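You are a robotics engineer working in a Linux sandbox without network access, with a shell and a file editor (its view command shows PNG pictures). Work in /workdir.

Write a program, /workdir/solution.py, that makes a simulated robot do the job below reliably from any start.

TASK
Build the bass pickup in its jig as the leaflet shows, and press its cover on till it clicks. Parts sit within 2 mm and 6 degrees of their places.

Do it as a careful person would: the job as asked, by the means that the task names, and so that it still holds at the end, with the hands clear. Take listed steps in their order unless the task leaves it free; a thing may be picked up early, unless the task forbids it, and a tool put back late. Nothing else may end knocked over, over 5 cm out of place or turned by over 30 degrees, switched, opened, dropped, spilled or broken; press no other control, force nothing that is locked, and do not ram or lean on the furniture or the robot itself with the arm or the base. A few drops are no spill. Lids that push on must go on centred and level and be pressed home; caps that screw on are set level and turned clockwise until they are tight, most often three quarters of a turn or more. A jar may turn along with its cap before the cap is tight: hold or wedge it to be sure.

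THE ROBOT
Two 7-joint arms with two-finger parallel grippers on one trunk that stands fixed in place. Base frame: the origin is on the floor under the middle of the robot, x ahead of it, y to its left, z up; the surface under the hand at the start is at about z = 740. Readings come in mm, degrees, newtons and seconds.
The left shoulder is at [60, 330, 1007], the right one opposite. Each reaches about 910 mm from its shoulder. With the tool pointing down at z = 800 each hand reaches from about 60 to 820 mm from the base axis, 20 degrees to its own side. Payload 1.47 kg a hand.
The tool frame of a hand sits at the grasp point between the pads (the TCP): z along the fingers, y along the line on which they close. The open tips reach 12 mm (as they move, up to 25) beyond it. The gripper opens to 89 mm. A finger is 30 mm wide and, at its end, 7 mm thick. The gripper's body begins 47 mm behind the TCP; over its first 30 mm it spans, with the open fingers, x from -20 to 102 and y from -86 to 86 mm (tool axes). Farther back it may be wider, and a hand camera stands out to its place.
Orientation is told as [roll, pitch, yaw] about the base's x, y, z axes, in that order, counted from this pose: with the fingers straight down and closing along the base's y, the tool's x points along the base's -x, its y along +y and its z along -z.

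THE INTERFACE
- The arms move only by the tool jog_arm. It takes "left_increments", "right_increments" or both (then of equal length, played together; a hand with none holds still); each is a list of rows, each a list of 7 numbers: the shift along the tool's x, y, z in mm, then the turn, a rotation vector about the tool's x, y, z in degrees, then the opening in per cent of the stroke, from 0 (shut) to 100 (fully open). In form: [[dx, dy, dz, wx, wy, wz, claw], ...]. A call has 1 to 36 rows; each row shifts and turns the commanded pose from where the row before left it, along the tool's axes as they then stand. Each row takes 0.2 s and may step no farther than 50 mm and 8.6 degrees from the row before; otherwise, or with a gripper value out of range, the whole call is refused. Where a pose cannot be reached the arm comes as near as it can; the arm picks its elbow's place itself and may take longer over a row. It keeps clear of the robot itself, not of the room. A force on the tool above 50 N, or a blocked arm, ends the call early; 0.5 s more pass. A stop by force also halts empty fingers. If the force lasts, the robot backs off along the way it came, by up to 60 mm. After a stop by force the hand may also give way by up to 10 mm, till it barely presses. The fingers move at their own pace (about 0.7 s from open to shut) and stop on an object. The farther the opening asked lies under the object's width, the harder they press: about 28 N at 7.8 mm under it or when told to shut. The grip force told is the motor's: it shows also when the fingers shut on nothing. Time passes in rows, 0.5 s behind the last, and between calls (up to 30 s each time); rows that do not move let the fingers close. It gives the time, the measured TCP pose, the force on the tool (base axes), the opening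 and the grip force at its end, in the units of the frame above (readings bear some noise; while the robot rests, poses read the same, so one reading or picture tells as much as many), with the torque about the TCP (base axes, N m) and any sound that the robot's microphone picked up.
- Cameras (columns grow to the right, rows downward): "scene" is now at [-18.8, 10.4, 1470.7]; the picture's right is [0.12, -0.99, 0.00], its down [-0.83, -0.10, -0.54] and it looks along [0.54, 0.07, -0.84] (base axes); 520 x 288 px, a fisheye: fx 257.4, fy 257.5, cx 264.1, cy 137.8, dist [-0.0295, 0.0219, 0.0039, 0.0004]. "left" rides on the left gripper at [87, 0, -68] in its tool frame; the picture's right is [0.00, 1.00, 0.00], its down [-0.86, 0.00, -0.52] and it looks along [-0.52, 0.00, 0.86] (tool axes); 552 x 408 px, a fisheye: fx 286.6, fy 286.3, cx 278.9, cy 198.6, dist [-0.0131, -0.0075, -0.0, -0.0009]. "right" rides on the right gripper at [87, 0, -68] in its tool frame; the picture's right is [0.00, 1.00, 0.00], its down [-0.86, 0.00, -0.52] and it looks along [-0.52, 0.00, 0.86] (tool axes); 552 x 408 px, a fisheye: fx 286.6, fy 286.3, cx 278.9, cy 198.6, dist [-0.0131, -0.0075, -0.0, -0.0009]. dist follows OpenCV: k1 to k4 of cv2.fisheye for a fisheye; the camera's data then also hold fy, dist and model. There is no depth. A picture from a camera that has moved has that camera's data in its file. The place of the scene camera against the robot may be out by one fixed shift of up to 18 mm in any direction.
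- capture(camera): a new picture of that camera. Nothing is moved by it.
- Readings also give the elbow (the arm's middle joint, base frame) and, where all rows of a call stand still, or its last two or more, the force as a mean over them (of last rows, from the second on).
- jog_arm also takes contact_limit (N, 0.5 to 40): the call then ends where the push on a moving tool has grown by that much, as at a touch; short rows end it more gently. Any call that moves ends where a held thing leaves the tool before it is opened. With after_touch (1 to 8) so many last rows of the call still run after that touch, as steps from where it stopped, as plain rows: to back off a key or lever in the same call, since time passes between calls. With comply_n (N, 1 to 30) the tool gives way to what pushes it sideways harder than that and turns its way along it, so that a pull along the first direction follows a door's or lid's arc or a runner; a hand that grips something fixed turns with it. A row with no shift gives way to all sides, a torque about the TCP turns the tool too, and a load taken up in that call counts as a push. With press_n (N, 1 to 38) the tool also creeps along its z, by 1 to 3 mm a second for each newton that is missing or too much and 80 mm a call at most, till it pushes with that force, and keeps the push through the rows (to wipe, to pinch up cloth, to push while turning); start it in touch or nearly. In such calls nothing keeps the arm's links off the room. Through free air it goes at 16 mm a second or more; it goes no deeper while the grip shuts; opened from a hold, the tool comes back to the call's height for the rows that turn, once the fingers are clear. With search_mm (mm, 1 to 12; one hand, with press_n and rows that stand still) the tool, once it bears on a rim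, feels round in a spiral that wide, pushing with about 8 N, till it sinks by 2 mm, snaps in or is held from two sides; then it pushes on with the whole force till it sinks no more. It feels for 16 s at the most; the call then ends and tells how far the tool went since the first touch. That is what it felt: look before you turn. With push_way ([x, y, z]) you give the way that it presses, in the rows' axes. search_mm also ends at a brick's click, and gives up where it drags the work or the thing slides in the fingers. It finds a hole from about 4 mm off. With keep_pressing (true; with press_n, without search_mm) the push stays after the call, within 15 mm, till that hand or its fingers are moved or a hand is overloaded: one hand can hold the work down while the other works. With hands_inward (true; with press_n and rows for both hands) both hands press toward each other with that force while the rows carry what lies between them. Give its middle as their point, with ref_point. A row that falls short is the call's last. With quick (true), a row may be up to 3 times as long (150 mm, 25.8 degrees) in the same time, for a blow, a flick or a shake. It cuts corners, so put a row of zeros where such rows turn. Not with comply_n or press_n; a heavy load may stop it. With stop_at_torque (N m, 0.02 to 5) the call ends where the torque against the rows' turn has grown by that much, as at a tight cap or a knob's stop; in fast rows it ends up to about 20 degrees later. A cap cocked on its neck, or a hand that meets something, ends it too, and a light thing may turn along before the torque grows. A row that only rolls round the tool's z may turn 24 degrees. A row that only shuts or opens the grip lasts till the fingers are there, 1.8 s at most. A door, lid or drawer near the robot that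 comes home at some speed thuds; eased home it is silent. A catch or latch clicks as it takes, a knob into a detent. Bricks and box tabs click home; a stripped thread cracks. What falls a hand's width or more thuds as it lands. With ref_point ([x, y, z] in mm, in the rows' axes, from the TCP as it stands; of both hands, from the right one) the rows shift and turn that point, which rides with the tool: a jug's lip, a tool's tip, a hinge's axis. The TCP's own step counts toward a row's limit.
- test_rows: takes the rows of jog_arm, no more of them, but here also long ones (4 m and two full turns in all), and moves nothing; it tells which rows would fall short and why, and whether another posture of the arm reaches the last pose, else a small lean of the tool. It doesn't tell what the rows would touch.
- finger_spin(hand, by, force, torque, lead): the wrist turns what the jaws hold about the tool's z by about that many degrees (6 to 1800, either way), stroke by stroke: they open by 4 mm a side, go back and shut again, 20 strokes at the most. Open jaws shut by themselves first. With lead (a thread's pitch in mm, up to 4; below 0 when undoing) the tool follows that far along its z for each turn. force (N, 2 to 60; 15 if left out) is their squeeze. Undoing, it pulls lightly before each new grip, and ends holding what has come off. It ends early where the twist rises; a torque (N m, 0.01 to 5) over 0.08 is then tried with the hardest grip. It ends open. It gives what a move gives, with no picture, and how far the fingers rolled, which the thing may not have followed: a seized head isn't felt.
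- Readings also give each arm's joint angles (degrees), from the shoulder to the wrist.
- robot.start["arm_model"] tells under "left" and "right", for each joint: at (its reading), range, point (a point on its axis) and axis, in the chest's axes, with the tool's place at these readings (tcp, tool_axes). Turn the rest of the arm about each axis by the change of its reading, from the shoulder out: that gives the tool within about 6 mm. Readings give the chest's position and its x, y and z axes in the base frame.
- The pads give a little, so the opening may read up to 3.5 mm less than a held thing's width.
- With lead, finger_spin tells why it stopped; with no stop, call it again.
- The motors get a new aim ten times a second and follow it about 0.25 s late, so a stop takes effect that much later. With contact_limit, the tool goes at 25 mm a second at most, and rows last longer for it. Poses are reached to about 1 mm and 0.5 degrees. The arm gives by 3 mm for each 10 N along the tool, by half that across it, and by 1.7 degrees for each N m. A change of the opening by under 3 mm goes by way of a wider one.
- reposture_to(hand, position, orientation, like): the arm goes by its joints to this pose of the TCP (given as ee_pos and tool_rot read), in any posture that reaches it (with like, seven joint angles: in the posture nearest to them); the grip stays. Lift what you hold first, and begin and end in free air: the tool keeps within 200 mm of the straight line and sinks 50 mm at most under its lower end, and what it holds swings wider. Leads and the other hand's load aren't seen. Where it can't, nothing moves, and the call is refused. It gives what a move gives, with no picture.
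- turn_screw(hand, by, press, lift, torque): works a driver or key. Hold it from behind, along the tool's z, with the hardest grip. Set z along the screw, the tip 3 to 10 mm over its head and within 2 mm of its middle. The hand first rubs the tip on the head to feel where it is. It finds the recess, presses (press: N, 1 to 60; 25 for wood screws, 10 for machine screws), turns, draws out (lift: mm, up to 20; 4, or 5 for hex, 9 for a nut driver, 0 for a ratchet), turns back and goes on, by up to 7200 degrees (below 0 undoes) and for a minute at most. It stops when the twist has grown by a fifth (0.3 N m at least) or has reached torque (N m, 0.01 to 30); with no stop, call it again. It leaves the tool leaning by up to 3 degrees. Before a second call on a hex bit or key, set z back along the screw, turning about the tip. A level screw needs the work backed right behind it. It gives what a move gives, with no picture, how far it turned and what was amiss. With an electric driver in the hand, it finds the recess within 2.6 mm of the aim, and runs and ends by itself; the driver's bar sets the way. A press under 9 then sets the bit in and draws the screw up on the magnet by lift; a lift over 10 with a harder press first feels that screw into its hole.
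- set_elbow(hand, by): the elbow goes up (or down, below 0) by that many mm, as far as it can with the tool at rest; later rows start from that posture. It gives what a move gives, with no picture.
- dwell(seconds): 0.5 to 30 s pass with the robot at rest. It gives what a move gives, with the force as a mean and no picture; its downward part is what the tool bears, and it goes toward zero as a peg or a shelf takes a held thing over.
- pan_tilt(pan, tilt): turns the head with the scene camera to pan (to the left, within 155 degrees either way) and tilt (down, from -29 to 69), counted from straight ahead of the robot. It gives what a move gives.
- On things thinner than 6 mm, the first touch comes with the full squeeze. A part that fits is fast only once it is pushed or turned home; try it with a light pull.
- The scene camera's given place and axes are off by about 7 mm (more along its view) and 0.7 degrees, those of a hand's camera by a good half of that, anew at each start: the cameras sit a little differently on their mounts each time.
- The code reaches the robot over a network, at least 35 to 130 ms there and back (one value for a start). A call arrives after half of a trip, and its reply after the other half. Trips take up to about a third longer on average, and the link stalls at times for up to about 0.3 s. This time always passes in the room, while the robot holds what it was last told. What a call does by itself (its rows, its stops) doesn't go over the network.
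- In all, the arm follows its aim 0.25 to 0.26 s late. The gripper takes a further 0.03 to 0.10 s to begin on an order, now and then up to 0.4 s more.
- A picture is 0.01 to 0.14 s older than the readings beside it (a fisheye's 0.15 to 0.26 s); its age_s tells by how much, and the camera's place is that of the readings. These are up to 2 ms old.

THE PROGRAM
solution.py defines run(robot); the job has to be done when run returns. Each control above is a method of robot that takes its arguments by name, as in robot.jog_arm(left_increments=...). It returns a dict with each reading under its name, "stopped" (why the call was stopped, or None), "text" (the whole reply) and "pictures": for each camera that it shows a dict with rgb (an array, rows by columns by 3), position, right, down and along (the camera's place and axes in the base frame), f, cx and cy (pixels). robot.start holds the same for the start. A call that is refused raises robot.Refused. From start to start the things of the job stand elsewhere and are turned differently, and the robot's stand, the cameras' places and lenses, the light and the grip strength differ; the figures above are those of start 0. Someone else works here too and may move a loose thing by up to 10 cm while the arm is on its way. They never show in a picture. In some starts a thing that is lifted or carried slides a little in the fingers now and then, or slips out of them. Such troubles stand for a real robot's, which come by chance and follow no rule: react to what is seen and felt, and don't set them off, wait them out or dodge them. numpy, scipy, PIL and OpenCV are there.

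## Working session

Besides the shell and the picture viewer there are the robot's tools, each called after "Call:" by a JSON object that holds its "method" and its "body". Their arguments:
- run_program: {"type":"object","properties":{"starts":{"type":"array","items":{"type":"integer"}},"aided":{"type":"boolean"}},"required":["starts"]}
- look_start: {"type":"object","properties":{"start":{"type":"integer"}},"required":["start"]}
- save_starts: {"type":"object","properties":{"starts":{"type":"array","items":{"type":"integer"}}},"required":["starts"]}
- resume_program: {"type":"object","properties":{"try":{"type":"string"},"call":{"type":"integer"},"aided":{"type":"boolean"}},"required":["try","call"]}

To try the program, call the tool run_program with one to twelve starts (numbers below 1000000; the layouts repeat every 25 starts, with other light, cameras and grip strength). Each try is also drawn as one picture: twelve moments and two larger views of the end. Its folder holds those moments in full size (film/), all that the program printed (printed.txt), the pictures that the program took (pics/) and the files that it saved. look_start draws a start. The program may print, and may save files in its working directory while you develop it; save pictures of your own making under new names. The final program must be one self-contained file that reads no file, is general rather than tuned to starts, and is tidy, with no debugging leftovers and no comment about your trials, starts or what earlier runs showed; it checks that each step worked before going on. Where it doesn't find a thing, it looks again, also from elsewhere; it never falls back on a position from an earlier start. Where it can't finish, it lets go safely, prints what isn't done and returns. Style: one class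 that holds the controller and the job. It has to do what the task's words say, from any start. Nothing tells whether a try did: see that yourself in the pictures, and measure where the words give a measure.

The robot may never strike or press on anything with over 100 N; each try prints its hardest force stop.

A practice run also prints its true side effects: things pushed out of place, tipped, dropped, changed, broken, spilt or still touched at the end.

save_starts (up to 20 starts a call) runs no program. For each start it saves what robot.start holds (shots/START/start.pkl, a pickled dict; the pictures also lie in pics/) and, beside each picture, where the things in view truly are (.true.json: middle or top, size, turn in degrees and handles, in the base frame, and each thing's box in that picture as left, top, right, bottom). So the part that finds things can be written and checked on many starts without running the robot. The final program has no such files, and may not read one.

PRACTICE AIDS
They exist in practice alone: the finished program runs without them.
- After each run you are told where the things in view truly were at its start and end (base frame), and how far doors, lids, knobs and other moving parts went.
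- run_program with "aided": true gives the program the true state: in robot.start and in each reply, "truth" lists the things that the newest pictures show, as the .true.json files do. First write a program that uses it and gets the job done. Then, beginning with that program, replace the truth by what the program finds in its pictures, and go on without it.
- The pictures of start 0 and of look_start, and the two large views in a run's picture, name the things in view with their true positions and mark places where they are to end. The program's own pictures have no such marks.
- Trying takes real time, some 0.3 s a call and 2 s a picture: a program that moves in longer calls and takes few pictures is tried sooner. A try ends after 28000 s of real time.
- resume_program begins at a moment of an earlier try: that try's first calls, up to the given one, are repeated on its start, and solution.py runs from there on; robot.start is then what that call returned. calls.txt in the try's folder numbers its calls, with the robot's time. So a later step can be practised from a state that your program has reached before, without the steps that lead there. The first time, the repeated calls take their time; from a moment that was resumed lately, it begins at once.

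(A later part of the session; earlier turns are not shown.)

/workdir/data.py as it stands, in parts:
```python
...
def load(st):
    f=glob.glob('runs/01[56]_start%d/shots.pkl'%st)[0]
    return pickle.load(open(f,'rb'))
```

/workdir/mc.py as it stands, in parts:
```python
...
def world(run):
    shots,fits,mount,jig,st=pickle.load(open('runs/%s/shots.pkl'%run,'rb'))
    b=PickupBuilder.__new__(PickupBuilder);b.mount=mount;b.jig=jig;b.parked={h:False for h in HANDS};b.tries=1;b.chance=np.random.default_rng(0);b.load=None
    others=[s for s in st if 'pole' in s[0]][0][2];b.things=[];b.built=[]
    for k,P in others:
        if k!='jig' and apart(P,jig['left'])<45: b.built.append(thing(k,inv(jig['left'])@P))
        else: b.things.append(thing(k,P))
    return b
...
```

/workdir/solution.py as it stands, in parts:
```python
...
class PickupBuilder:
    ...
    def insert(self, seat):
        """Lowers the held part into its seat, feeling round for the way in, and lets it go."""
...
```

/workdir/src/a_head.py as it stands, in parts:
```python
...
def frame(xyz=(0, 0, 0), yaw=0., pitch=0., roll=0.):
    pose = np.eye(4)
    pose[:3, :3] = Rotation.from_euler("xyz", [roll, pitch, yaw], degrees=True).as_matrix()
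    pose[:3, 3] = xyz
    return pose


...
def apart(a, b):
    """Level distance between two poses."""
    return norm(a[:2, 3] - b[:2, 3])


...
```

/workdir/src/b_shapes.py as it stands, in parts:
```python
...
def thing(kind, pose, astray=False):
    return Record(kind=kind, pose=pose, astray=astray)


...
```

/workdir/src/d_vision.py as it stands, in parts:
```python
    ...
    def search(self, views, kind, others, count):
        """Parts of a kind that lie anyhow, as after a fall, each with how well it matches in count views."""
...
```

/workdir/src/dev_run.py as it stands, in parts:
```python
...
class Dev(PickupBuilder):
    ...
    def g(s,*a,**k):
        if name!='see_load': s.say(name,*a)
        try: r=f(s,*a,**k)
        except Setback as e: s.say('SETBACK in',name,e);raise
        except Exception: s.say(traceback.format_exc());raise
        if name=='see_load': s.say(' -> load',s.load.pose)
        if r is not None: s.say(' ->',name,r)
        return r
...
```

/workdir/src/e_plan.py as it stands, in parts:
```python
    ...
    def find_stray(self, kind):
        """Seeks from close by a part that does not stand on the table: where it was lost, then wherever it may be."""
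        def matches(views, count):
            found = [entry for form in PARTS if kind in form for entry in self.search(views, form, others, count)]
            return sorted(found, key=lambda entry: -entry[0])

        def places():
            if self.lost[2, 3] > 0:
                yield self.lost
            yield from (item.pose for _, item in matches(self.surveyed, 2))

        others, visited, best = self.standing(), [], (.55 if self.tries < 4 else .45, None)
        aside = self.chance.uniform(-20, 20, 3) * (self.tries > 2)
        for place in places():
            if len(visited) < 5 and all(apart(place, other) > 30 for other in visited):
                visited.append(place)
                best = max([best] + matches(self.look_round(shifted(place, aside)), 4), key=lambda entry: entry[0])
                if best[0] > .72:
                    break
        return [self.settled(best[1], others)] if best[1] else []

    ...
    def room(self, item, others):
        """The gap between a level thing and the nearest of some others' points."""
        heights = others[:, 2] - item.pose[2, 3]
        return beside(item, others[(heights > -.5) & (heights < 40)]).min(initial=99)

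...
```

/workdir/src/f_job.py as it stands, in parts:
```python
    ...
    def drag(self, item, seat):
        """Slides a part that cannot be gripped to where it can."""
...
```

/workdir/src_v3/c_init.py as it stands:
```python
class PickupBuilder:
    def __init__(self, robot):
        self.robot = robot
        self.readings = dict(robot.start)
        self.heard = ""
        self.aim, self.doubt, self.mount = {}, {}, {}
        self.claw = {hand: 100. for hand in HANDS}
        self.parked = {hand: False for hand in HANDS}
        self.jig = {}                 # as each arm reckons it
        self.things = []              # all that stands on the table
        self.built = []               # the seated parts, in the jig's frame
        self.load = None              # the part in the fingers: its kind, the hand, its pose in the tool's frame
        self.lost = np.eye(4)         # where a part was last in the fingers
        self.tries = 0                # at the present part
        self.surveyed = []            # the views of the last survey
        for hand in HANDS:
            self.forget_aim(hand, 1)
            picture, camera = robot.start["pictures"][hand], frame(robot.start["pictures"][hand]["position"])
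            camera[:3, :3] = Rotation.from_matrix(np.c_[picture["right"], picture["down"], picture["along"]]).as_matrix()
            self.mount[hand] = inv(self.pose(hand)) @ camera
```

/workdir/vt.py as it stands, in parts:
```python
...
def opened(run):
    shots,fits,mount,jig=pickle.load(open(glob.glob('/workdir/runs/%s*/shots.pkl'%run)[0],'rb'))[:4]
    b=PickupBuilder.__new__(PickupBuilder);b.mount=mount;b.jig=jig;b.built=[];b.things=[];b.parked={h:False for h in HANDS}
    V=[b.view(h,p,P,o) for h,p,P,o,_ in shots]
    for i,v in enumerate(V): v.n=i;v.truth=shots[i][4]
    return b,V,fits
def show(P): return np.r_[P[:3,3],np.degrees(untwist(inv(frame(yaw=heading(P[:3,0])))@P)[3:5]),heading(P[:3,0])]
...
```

```bash
cd /workdir; cat src/dev_run.py src/dev_drop.py mk.sh se.py t8.py
```

```text
import pickle, time, traceback
np.set_printoptions(precision=2,suppress=True,linewidth=220)
NAME=dict(holder='pole holder',cover='pickup cover',baseplate='pickup baseplate',rest='magnet rest',coil='wound coil',pole='pole piece',bar='ferrite bar',leaflet='leaflet')
def six(P): return np.r_[P[:3,3],np.degrees(untwist(inv(frame(yaw=heading(P[:3,0])))@P)[3:5]),heading(P[:3,0])]
def txt(a):
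    if isinstance(a,np.ndarray) and a.shape==(4,4): return str(six(a))
    if isinstance(a,Record): return '<'+' '.join('%s=%s'%(k,txt(v)) for k,v in vars(a).items() if k not in('lens','light'))+'>'
    if isinstance(a,(list,tuple)): return '['+', '.join(txt(v) for v in a)+']' if len(a)<20 else '[%d]'%len(a)
    if isinstance(a,np.ndarray): return str(a) if a.size<13 else 'arr%s'%(a.shape,)
    if isinstance(a,float): return '%.2f'%a
    return str(a)
class Dev(PickupBuilder):
    def say(s,*a): s.logf.write('%6.1f '%s.readings['time']+' '.join(txt(v) for v in a)+'\n');s.logf.flush()
    def __init__(s,robot):
        s.logf=open('log.txt','w');s.shots=[];s.fits=[];s.quiet=0;s.seen=[];s.strays=[]
        super().__init__(robot);s.first=[t for t in robot.start.get('truth') or [] if t['name'] in NAME.values()]
    def call(s,control,**k):
        o=super().call(control,**k)
        if (o.get('stopped') and 'as much as was asked' not in o['stopped']) or o.get('heard') or any('out of reach' in q for q in o):
            s.say('  !!',control,o.get('stopped'),o.get('heard'),[(q,o[q]) for q in o if 'out of reach' in q],*[(h,o[h+'_ee_pos'],o[h+'_opening']) for h in HANDS if not s.parked[h]])
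        s.watch(control,o)
        return o
    def watch(s,control,o):
        T=o.get('truth') or [];held=None
        if s.load and s.claw[s.load.hand]==0:
            P=s.pose(s.load.hand);want=apply(P@s.load.pose,(0,0,SHAPES[s.load.kind].size[2]/2))
            c=[t for t in T if t['name']==NAME[s.load.kind.split()[-1]]]
            if c:
                held=min(c,key=lambda t:norm(want-t['centre']));rel=apply(inv(P),held['centre'])
                key=getattr(s.load,'rel',None)
                if key is None: s.load.rel=rel
                elif norm(rel-key)>1.6: s.say('  ~~ SLID',s.load.kind,rel-key,held['centre'],'tilt',held['tilt'],'open',s.opening(s.load.hand),control);s.load.rel=rel
        for t in T:
            if t is held or t['name'] not in NAME.values(): continue
            same=[u for u in s.seen if u['name']==t['name'] and norm(np.subtract(u['centre'],t['centre']))<1.8]
            if not same:
                s.seen.append(t)
                if s.things and not any(NAME.get(i.kind)==t['name'] and norm(i.pose[:2,3]-t['centre'][:2])<2.5 for i in s.things) and t['name']!='leaflet' and not(norm(s.jig['left'][:2,3]-t['centre'][:2])<40 and t['tilt']<3):
                    s.say('  ~~ NEW',t['name'],t['centre'],t['yaw'],t['tilt'],control,*[s.pose(h)[:3,3] for h in HANDS if not s.parked[h]])
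    def set_fingers(s,hand,opening):
        super().set_fingers(hand,opening)
        if opening==0: s.say('    shut',s.opening(hand),s.readings[hand+'_gripper_force'])
    def look(s,hand):
        s.call("dwell",seconds=.5);o=s.robot.capture(camera=hand)
        v=s.view(hand,o['pictures'][hand],s.pose(hand),s.opening(hand));v.n=len(s.shots)
        s.truth=o.get('truth') or []
        s.shots.append((hand,v.lens,v.tool,v.opening,s.truth));return v
    def fit(s,views,edges,guess,spread,*a,**k):
        P,q=super().fit(views,edges,guess,spread,*a,**k)
        if not s.quiet and sum(f[1]==[v.n for v in views] for f in s.fits[-3:])<3:
            name=[n+':'+kk for n,d in (('T',{x:m.edges for x,m in SHAPES.items()}),('H',HELD),('S',SEATED),('D',{'pole':LOOKS['pole'][1]})) for kk,e in d.items() if e is edges] or ['?:?']
            near=[t for t in s.truth if t['name']==NAME.get(name[0].split(':')[1].split()[-1]) and norm(np.subtract(t['centre'][:2],P[:2,3]))<12]
            s.say('    fit',name[0],[v.n for v in views],P,'q',q,'d',six(inv(guess)@P),*[(t['centre'][:2],t['foot_top_z'][0],t['yaw'],t['tilt']) for t in near[:1]])
            s.fits.append((name[0],[v.n for v in views],guess,P,q))
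        return P,q
    def find(s,*a,**k):
        s.quiet+=1
        try: r=super().find(*a,**k)
        finally: s.quiet-=1
        s.say('  find',a[1],a[2],[np.round(six(i.pose)[[0,1,5]]) for i in r]);return r
    def feel(s,hand,goal,*a,**k):
        r=super().feel(hand,goal,*a,**k)
        s.say('    feel',r,'at',s.pose(hand)[:3,3],'miss',s.pose(hand)[:3,3]-goal[:3,3],'F',s.readings[hand+'_wrist_force']);return r
    def identify(s,*a):
        r=super().identify(*a)
        for t in s.first:
            if not any(NAME.get(i.kind)==t['name'] and norm(i.pose[:2,3]-t['centre'][:2])<5 for i in r) and t['name']!='leaflet': s.say('  ~~ GONE',t['name'],t['centre'])
        s.first=[];return r
    def search(s,views,kind,others,count):
        s.quiet+=1;t=time.time()
        try: r=super().search(views,kind,others,count)
        finally: s.quiet-=1
        s.strays.append((kind,[v.n for v in views],[(o.kind,o.pose) for o in others],count,s.lost))
        s.say('  search',kind,[v.n for v in views][:3],'t',round(time.time()-t),*[x for m,i in sorted(r,key=lambda e:-e[0])[:1] for x in (m,i.pose)]);return r
def logged(name):
    f=getattr(PickupBuilder,name)
    def g(s,*a,**k):
        if name!='see_load': s.say(name,*a)
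        try: r=f(s,*a,**k)
        except Setback as e: s.say('SETBACK in',name,e);raise
        except Exception: s.say(traceback.format_exc());raise
        if name=='see_load': s.say(' -> load',s.load.pose)
        if r is not None: s.say(' ->',name,r)
        return r
    setattr(Dev,name,g)
for n in 'survey take see_load insert inspect press_cover drag put_down find_stray push_home slide'.split():
    if hasattr(PickupBuilder,n): logged(n)
def run(robot):
    b=Dev(robot);t=time.time()
    try: b.run()
    except Exception as e:
        b.say(traceback.format_exc());print('EXC',repr(e))
    print('built',len(b.built),'robot time',b.readings['time'],'real',round(time.time()-t))
    pickle.dump((b.shots,b.fits,b.mount,b.jig,b.strays),open('shots.pkl','wb'))
import os
class Drop(Dev):
    """opens the fingers in mid-carry"""
    def __init__(s,robot,which,stop):
        super().__init__(robot);s.which=dict(which);s.stop=stop;s.left=None;s.blind=False
        s.rng=np.random.default_rng(int(abs(robot.start['left_ee_pos'][0]*1000+robot.start['right_ee_pos'][1]*77+robot.start['pictures']['scene']['position'][0]*1e4))+SEED)
    def take(s,plan):
        s.left=None;super().take(plan);n=len(s.built)
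        if s.which.get(n,0)>0 and 'fallen' not in plan.item.kind: s.which[n]-=1;s.left=int(s.rng.integers(*ROWS))
    def find_stray(s,kind):
        r=super().find_stray(kind);s.blind=not r;return r
    def step(s):
        if len(s.built)>=s.stop or s.tries>9 or s.blind: raise KeyboardInterrupt
        super().step()
    def call(s,control,**k):
        if control=='jog_arm' and s.load and s.left is not None and s.claw[s.load.hand]==0:
            key=s.load.hand+'_increments';rows=k[key]
            if 'contact_limit' in k: s.left=0
            if s.left<len(rows):
                w=(grip_width(s.load.kind,s.load.pose)+5)/.885;i=s.left;s.left=None;z=[0.]*6
                rows=rows[:i]+[r[:6]+[w] for r in (rows[i:i+2]*('contact_limit' not in k)+[z]*3)[:3]]
                super().call(control,**{key:rows[:36]});h=s.load.hand;load,s.load=s.load,None
                s.say('  ~~ INJECT',load.kind,'row',i,s.pose(h)[:3,3])
                o=super().call(control,**{key:[[0,0,-8,0,0,0,w]]+[z+[0]]*5});s.load=load;o['stopped']='injected';return o
            s.left-=len(rows)
        return super().call(control,**k)
def run(robot):
    b=Drop(robot,WHICH,STOP);t=time.time()
    try: b.run()
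    except KeyboardInterrupt: pass
    except Exception as e:
        b.say(traceback.format_exc());print('EXC',repr(e))
    print('built',len(b.built),'robot time',b.readings['time'],'real',round(time.time()-t))
    pickle.dump((b.shots,b.fits,b.mount,b.jig,b.strays),open('shots.pkl','wb'))
#!/bin/bash
# ./mk.sh tail...   or  ./mk.sh drop "WHICH={0:1};STOP=1;ROWS=(4,28);SEED=0"
cd /workdir; cat src/a_head.py src/b_shapes.py src/c_init.py src/c_motion.py src/d_vision.py src/e_plan.py src/f_job.py > solution.py
if [ "$1" = drop ]; then cat src/dev_run.py src/dev_drop.py >> solution.py; echo "$2" >> solution.py; else cat src/${1:-dev_run}.py >> solution.py; fi
python3 -c "import solution" && wc -l solution.py
from vt import *
from multiprocessing import Pool
def cases(pat,count,kinds=None,limit=99):
    out=[]
    for d in sorted(glob.glob('/workdir/runs/%s*'%pat)):
        run=d.split('/')[-1];st=pickle.load(open(d+'/shots.pkl','rb'))[4];seen=set();n={}
        for kind,ids,others,c,lost in st:
            k=kind.split()[-1]
            if (c==count or c>2<count) and (not kinds or k in kinds) and ids and (k,ids[0]) not in seen:
                seen.add((k,ids[0]));n[k]=n.get(k,0)+1
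                if n[k]<=limit: out.append((run,k,ids,others,c,lost))
    return out
C={}
def truth(V,kind,others):
    T=[]
    for v in V:
        for t in v.truth:
            if t['name']==NAME[kind] and not any(norm(np.subtract(u['centre'],t['centre']))<5 for u in T) and not any(k==kind and norm(P[:2,3]-t['centre'][:2])<4 for k,P in others): T.append(t)
    return T
def one(c):
    run,kind,ids,others,count,lost=c
    if run not in C: C.clear();C[run]=opened(run)
    b,V,F=C[run];b.lost=lost;b.built=[0]*sum(k!="jig" and apart(P,b.jig["left"])<45 for k,P in others);VV=[V[i] for i in ids];O=[thing(k,P) for k,P in others];t0=time.time()
    r=sorted([e for f in PARTS if kind in f for e in b.search(VV,f,O,count)],key=lambda e:-e[0]);u=[]
    for m,i in r:
        if all(apart(i.pose,j.pose)>4 for _,j in u): u.append((m,i))
    T=truth(VV,kind,others);s='%s %s v%d %ds T%s'%(run,kind,ids[0],time.time()-t0,[[int(x) for x in t['centre']+[t['yaw'],t['tilt']]] for t in T])
    for m,i in u[:2]:
        c=apply(i.pose,(0,0,SHAPES[i.kind].size[2]/2));d=min([norm(c-t['centre']) for t in T]+[99])
        s+=' | %s %.2f %s'%('OK%.1f'%d if d<4 else 'BAD',m,'' if d<1.5 else i.kind[0]+str(np.round(np.r_[c,show(i.pose)[3:]]).astype(int).tolist()))
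    return s
if __name__=='__main__':
    cs=cases(sys.argv[1],int(sys.argv[2]),sys.argv[3].split(','),int(sys.argv[4]))
    cv2.setNumThreads(1)
    with Pool(2) as p:
        for s in p.imap(one,cs,chunksize=max(1,len(cs)//8)): print(s,flush=True)
from se import *
ims=[]
for run in sys.argv[1].split(','):
    c=[c for c in cases(run,4,[sys.argv[2]],19)]
    b,V,F=opened(run)
    for run,kind,ids,others,count,lost in c[int(sys.argv[3]):][:1]:
        VV=[V[i] for i in ids];T=truth(VV,kind,others)
        print(run,ids,len(c),[(t['centre'],t['yaw'],t['tilt']) for t in T])
        ims+=[zoom(b,v,T[0]['centre'],55,300) for v in VV]
sheet(ims,4,'v/a.png')
```

```bash
cd /workdir; for s in 151 155 159 160 161; do echo == $s; grep -v '    fit' runs/039_start$s/log.txt | tail -22 | cut -c1-230; done
```

```text
== 151
 856.0 SETBACK in take the fingers missed the pole
 860.7 survey
 893.0   find holder 1 [[ 685. -230.   90.]]
 893.0   find cover 1 [[ 516. -147.  166.]]
 893.0   find rest 1 [[516. -15.  90.]]
 893.0   find pole 6 [[ 726. -375.    0.], [ 766. -276.    0.], [ 691. -395.   -0.], [746. -72.   0.], [ 766. -186.   -0.]]
 893.0   find leaflet 1 [[ 848. -105.  -78.]]
 927.4   find holder 1 [[ 685. -230.   90.]]
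 927.4   find cover 1 [[ 515. -146.  166.]]
 927.4   find rest 1 [[516. -15.  90.]]
 927.4   find pole 6 [[ 725. -375.    0.], [ 690. -394.    0.], [ 766. -276.    0.], [ 766. -186.   -0.], [746. -72.   0.]]
 927.4   find leaflet 1 [[ 848. -105.  -78.]]
 927.4 find_stray pole
 969.6   search pole [125, 126, 127] t 18
 969.6   search fallen pole [125, 126, 127] t 81
 969.6   search pole [109, 110, 111] t 36 0.62 [ 353.69 -183.39  741.3    -0.     -0.     -0.  ]
 969.6   search fallen pole [109, 110, 111] t 253 0.89 [ 665.06 -144.61  742.59   -1.28   -3.59   27.57]
1033.7   search pole [129, 130, 131] t 10
1033.7   search fallen pole [129, 130, 131] t 59 0.55 [ 663.97 -145.53  740.05   -0.59   -0.18   22.57]
1099.0   search pole [133, 134, 135] t 5
1099.0   search fallen pole [133, 134, 135] t 67
1099.0  -> find_stray []
== 155
1756.4   search pole [209, 210, 211] t 16 0.69 [620.74  15.36 758.56  -0.     0.    -0.  ]
1756.4   search fallen pole [209, 210, 211] t 88
1756.4  -> find_stray [<kind=pole pose=[621.5   17.01 760.38  -0.    -0.     0.  ] astray=True>]
1756.4 drag <kind=pole pose=[621.5   17.01 760.38  -0.    -0.     0.  ] astray=True> [  8.97 -11.21   2.     0.     0.     0.  ]
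1756.4 SETBACK in drag the pole is out of the fingers' reach
1791.8 survey
1823.3   find holder 1 [[ 635. -129.   90.]]
1823.3   find cover 1 [[ 542. -229.   87.]]
1823.3   find rest 1 [[464.  37.  90.]]
1823.3   find pole 1 []
1823.3   find leaflet 1 [[800.  14. -91.]]
1857.9   find holder 1 [[ 635. -130.   90.]]
1857.9   find cover 1 [[ 542. -229.   87.]]
1857.9   find rest 1 [[464.  37.  90.]]
1857.9   find pole 1 []
1857.9   find leaflet 1 [[800.  13. -91.]]
1857.9 find_stray pole
1895.5   search pole [245, 246, 247] t 5
1895.5   search fallen pole [245, 246, 247] t 19
1895.5   search pole [229, 230, 231] t 7 0.79 [621.03  15.42 759.2   -0.01   0.    -0.  ]
1895.5   search fallen pole [229, 230, 231] t 57
1895.5  -> find_stray []
== 159
1029.0   ~~ NEW pole piece [633.00, 84.00, 767.00] 136.00 90 jog_arm [652.6 115.2 835.9]
1029.0   ~~ INJECT pole row 2 [652.6 115.2 835.9]
1032.4 SETBACK in insert the pole slipped out of the fingers
1037.1 survey
1069.7   find holder 1 [[685. -80.  90.]]
1069.7   find cover 1 [[518. -13. 110.]]
1069.7   find rest 1 [[541. 116.  92.]]
1069.7   find pole 6 [[595.  97.   0.], [737.  99.  -0.], [612.  62.   0.], [ 697. -210.   -0.], [616. -39.   0.]]
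1069.7   find leaflet 1 [[822. 129. -92.]]
1104.2   find holder 1 [[684. -80.  90.]]
1104.2   find cover 1 [[518. -13. 110.]]
1104.2   find rest 1 [[541. 116.  92.]]
1104.2   find pole 6 [[615. -40.   0.], [ 697. -210.   -0.], [595.  97.   0.], [612.  62.   0.], [737.  99.  -0.]]
1104.2   find leaflet 1 [[822. 129. -92.]]
1104.2 find_stray pole
1143.2   search pole [143, 144, 145] t 20
1143.2   search fallen pole [143, 144, 145] t 132 0.48 [634.07  83.72 763.1   -0.    -2.25  44.46]
1143.2   search pole [127, 128, 129] t 32 0.75 [ 351.54 -211.68  740.58    0.     -0.     -0.  ]
1143.2   search fallen pole [127, 128, 129] t 117
1211.2   search pole [147, 148, 149] t 8
1211.2   search fallen pole [147, 148, 149] t 41
1211.2  -> find_stray []
== 160
1386.1 SETBACK in insert the pole slipped out of the fingers
1390.9 survey
1423.3   find holder 1 [[ 685. -129.   90.]]
1423.3   find cover 1 [[ 537. -184.   94.]]
1423.3   find rest 1 [[531.  22.  85.]]
1423.3   find pole 4 [[756.  87.   0.], [ 618. -139.   -0.], [750. -27.   0.]]
1423.3   find leaflet 1 [[816.  23. -96.]]
1459.0   find holder 1 [[ 685. -130.   90.]]
1459.0   find cover 1 [[ 537. -184.   94.]]
1459.0   find rest 1 [[531.  22.  85.]]
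1459.0   find pole 4 [[750. -27.   0.], [ 618. -139.   -0.], [756.  87.   0.]]
1459.0   find leaflet 1 [[816.  23. -96.]]
1459.0 find_stray pole
1498.5   search pole [177, 178, 179] t 5
1498.5   search fallen pole [177, 178, 179] t 18 0.54 [659.9   81.83 778.12   0.92  -2.46  67.44]
1498.5   search pole [161, 162, 163] t 8 0.71 [432.86 -65.36 741.73  -0.    -0.     0.  ]
1498.5   search fallen pole [161, 162, 163] t 74 0.61 [659.94  82.36 778.5   -0.01   0.89  68.87]
1568.5   search pole [181, 182, 183] t 11
1568.5   search fallen pole [181, 182, 183] t 42
1625.6   search pole [185, 186, 187] t 14
1625.6   search fallen pole [185, 186, 187] t 52
1625.6  -> find_stray []
== 161
 712.4  -> load [ -0.12  -0.09  39.4  179.98  -0.   179.7 ]
 714.2   ~~ SLID pole [-13.62  23.22  16.81] [637.00, -76.00, 785.00] tilt 90 open 14.10 jog_arm
 714.2   ~~ INJECT pole row 2 [637.5 -49.5 829.5]
 716.2   ~~ NEW pole piece [637.00, -76.00, 785.00] 180.00 90 jog_arm [636.9 -49.4 838.1]
 717.6 SETBACK in insert the pole slipped out of the fingers
 722.4 survey
 753.3   find holder 1 [[ 636. -229.   90.]]
 753.3   find cover 1 [[ 534. -370.  175.]]
 753.3   find rest 1 [[ 522. -136.   87.]]
 753.3   find pole 6 [[645.  56.   0.], [564.  85.   0.], [ 711. -407.    0.], [ 541. -270.   -0.], [718.  -4.   0.]]
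 753.3   find leaflet 1 [[795.  -5. -95.]]
 788.6   find holder 1 [[ 635. -230.   90.]]
 788.6   find cover 1 [[ 534. -370.  175.]]
 788.6   find rest 1 [[ 522. -136.   87.]]
 788.6   find pole 6 [[645.  56.   0.], [564.  85.   0.], [ 711. -407.    0.], [718.  -4.   0.], [ 541. -270.   -0.]]
 788.6   find leaflet 1 [[795.  -5. -95.]]
 788.6 find_stray pole
 830.9   search pole [101, 102, 103] t 18
 830.9   search fallen pole [101, 102, 103] t 39 0.54 [636.49 -77.08 780.    -2.23  -1.    88.31]
 830.9   search pole [85, 86, 87] t 19 0.67 [638.32 -67.73 764.67  -0.     0.     0.  ]
 830.9   search fallen pole [85, 86, 87] t 140 0.65 [633.82 -78.85 784.39  -2.37  16.84  90.93]
 830.9  -> find_stray []
```

```bash
cd /workdir; cat > fp.py <<'E'
import sys,glob,re,pickle,numpy as np
NAME=dict(cover='pickup cover',baseplate='pickup baseplate',coil='wound coil',pole='pole piece',bar='ferrite bar')
res={}
for pat in sys.argv[1:]:
  for d in sorted(glob.glob('runs/%s*'%pat)):
    try: sh,_,_,_,st=pickle.load(open(d+'/shots.pkl','rb'))
    except Exception as e: continue
    L=[l for l in open(d+'/log.txt') if '  search ' in l]
    for l,(kind,ids,others,c,lost) in zip(L,st):
        m=re.search(r't \d+ (\d\.\d+) \[(.*)\]',l)
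        if not m or c!=4: continue
        p=np.array(m.group(2).split(),float);q=float(m.group(1))
        T=[t for i in ids for t in sh[i][4] if t['name']==NAME[kind.split()[-1]]]
        t=min(T,key=lambda t:np.hypot(*(p[:2]-t['centre'][:2])),default=None)
        dd=np.hypot(*(p[:2]-t['centre'][:2])) if t else 99
        ok=dd<5 and (t['tilt']>50 and t['tilt']<130)==('fallen' in kind)
        res.setdefault((kind,bool(ok)),[]).append(q)
for k in sorted(res): print(k,len(res[k]),sorted(res[k])[:14] if k[1] else sorted(res[k])[::-1][:14])
E
python3 fp.py 039 038 037 036
```

```text
('bar', False) 1 [0.48]
('bar', True) 9 [0.67, 0.7, 0.81, 0.81, 0.82, 0.83, 0.84, 0.89, 0.91]
('baseplate', True) 7 [0.82, 0.85, 0.85, 0.86, 0.91, 0.92, 0.95]
('coil', True) 20 [0.73, 0.76, 0.78, 0.83, 0.83, 0.84, 0.87, 0.87, 0.87, 0.88, 0.89, 0.9, 0.9, 0.91]
('cover', False) 2 [0.65, 0.64]
('cover', True) 4 [0.85, 0.89, 1.0, 1.0]
('fallen bar', False) 2 [0.54, 0.49]
('fallen coil', True) 4 [0.78, 0.87, 0.88, 0.88]
('fallen pole', True) 91 [0.48, 0.48, 0.51, 0.52, 0.54, 0.54, 0.55, 0.57, 0.59, 0.6, 0.6, 0.62, 0.62, 0.62]
('pole', False) 1 [0.65]
('pole', True) 18 [0.65, 0.66, 0.67, 0.68, 0.69, 0.7, 0.71, 0.71, 0.75, 0.76, 0.76, 0.77, 0.78, 0.79]
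```

```bash
cd /workdir; OMP_NUM_THREADS=1 python3 t8.py 039_start151,039_start155,039_start159,039_start160,039_start161 pole -1
```

```text
039_start151 [133, 134, 135, 136] 6 [([663.0, -146.0, 745.0], -66.0, 90)]
039_start155 [245, 246, 247, 248] 7 [([624.0, 11.0, 774.0], 34.0, 36)]
039_start159 [147, 148, 149, 150] 5 [([633.0, 84.0, 767.0], 136.0, 90)]
039_start160 [185, 186, 187, 188] 8 [([659.0, 82.0, 785.0], -22.0, 89)]
039_start161 [101, 102, 103, 104] 3 [([637.0, -76.0, 785.0], 180.0, 90)]
```

View /workdir/v/a.png

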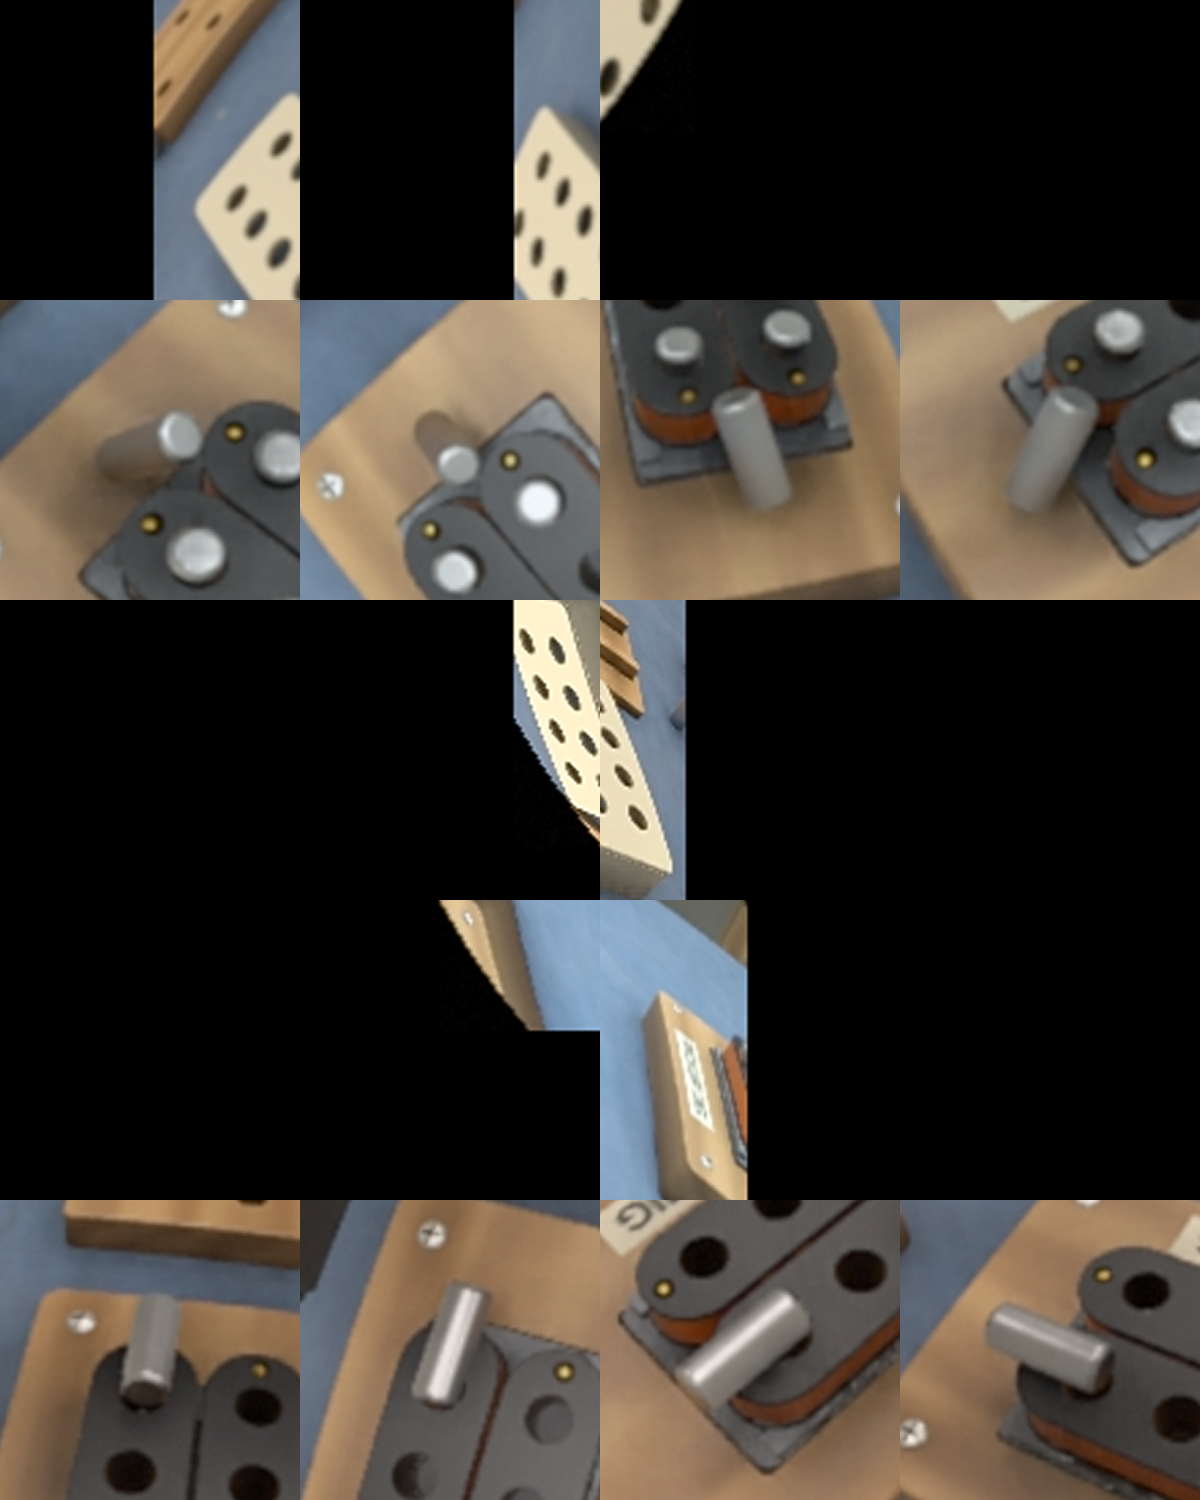

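```bash
cd /workdir; cat ed.py; cat vt.py | head -40; python3 - <<'E'
import sys;sys.path.insert(0,'/workdir')
import re
p='/workdir/src/e_plan.py';s=open(p).read()
s=s.replace("(.55 if self.tries < 4 else .45, None)",'(.45 if kind == "pole" or self.tries > 3 else .55, None)')
s=s.replace("(heights > -.5) & (heights < 40)","(heights > 2.5) & (heights < 40)")
open(p,'w').write(s)
E
./mk.sh; grep -n "self.tries > 3" solution.py | awk '{print length($0)}'
```

```text
def sub(p,a,b):
    p='/workdir/src/'+p+'.py';s=open(p).read();assert a in s,(p,a);open(p,'w').write(s.replace(a,b))
def between(p,a,b,new):
    p='/workdir/src/'+p+'.py';s=open(p).read();i=s.index(a);j=s.index(b,i) if b else len(s);open(p,'w').write(s[:i]+new+s[j:])
import time,sys,pickle,glob
def build(files,extra=''):
    src=''.join(open('/workdir/src/'+f+'.py').read() for f in files)+extra
    g={};open('/workdir/built','w').write(src);exec(compile(src,'/workdir/built','exec'),g);return g
G=build(['a_head','b_shapes','c_init','c_motion','d_vision','e_plan','f_job']);globals().update(G)
np.set_printoptions(precision=2,suppress=True,linewidth=200)
from crop import sheet
def opened(run):
    shots,fits,mount,jig=pickle.load(open(glob.glob('/workdir/runs/%s*/shots.pkl'%run)[0],'rb'))[:4]
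    b=PickupBuilder.__new__(PickupBuilder);b.mount=mount;b.jig=jig;b.built=[];b.things=[];b.parked={h:False for h in HANDS}
    V=[b.view(h,p,P,o) for h,p,P,o,_ in shots]
    for i,v in enumerate(V): v.n=i;v.truth=shots[i][4]
    return b,V,fits
def show(P): return np.r_[P[:3,3],np.degrees(untwist(inv(frame(yaw=heading(P[:3,0])))@P)[3:5]),heading(P[:3,0])]
def raw(v): return (255*v.light**.4).astype('u1')[::-1,::-1].copy()
def overlay(b,v,edges,P,size=(540,400),reach=1.5,pad=12,dots=True):
    own,pts,sl,off=b.trace(v,edges,P,reach)
    if not len(pts): return np.zeros((size[1],size[0],3),'u1')
    q=b.project(v,pts);lo=q.min(0)-pad;hi=q.max(0)+pad;k=min(size[0]/(hi-lo)[0],size[1]/(hi-lo)[1])
    im=cv2.warpAffine((255*v.light**.35).astype('u1'),np.array([[k,0,-lo[0]*k],[0,k,-lo[1]*k]]),size,flags=cv2.INTER_CUBIC)
    if dots:
      for a,d in zip(q,off): cv2.circle(im,tuple(np.round((a-lo)*k*4).astype(int)),5,(0,255,0) if abs(d)<.6 else (255,0,0) if np.isfinite(d) else (0,0,255),-1,cv2.LINE_AA,2)
    return im[::-1,::-1].copy()
def zoom(b,v,X,half=40,size=320):
    q=b.project(v,apply(inv(b.camera(v)),np.array(X,float)));k=size/2/half
    return cv2.warpAffine((255*v.light**.35).astype('u1'),np.array([[k,0,-(q[0]-half)*k],[0,k,-(q[1]-half)*k]]),(size,size),flags=cv2.INTER_CUBIC)[::-1,::-1].copy()
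NAME=dict(holder='pole holder',cover='pickup cover',baseplate='pickup baseplate',rest='magnet rest',coil='wound coil',pole='pole piece',bar='ferrite bar',leaflet='leaflet')
def surveys(run):
    """the view lists of each survey of a run, with the merged truth"""
    b,V,F=opened(run);out=[];i=0
    issv=[abs(b.camera(v)[2,3]-b.jig['left'][2,3]-240)<5 for v in V]
    while i<len(V):
        if issv[i]:
            j=i
            while j<len(V) and j<i+8 and issv[j]: j+=1
            T=[]
            for v in V[i:j][::-1]:
                for t in v.truth:
                    if not any(u['name']==t['name'] and norm(np.subtract(u['centre'],t['centre']))<6 for u in T): T.append(t)
            if j-i>5: out.append((V[i:j],T))
1430 solution.py
113
```

```bash
cd /workdir; cat > t10.py <<'E'
from vt import *
run='039_start155'
b,V,F=opened(run);st=pickle.load(open(glob.glob('runs/%s/shots.pkl'%run)[0],'rb'))[4]
kind,ids,others,c,lost=st[-1]
J=b.jig['left'];b.tries=2;b.chance=np.random.default_rng(0);b.load=None
b.built=[thing(k,inv(J)@P) for k,P in others if k!='jig' and apart(P,J)<45]
b.things=[thing(k,P) for k,P in others if k=='jig' or apart(P,J)>=45]
item=thing('pole',frame((621.5,17.01,760.38)),True);b.things.append(item)
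class Stop(Exception):pass
def co(hand,item,pose,op): print('come over',hand,show(pose));raise Stop
b.come_over=co
sl=b.slide
b.slide=lambda i,g:(print('goal',show(g[0])),sl(i,g))
t=time.time()
try: b.drag(item,frame((8.97,-11.21,2)))
except Exception as e: print(repr(e))
print(time.time()-t)
E
OMP_NUM_THREADS=1 python3 t10.py
```

```text
goal [618.03  -2.69 760.38   0.     0.     0.  ]
come over left [621.5   17.01 810.74 180.     0.    -0.  ]
Stop()
4.696582078933716
```

```bash
cd /workdir; cp -r src src_v6; ./mk.sh final; tail -8 solution.py
```

```text
1340 solution.py
        if done:
            print("The pickup is built and its cover has clicked.")
        else:
            print("Not done:", *[f"seating the {kind}," for kind, _ in self.todo], "pressing the cover home.")


def run(robot):
    PickupBuilder(robot).run()
```

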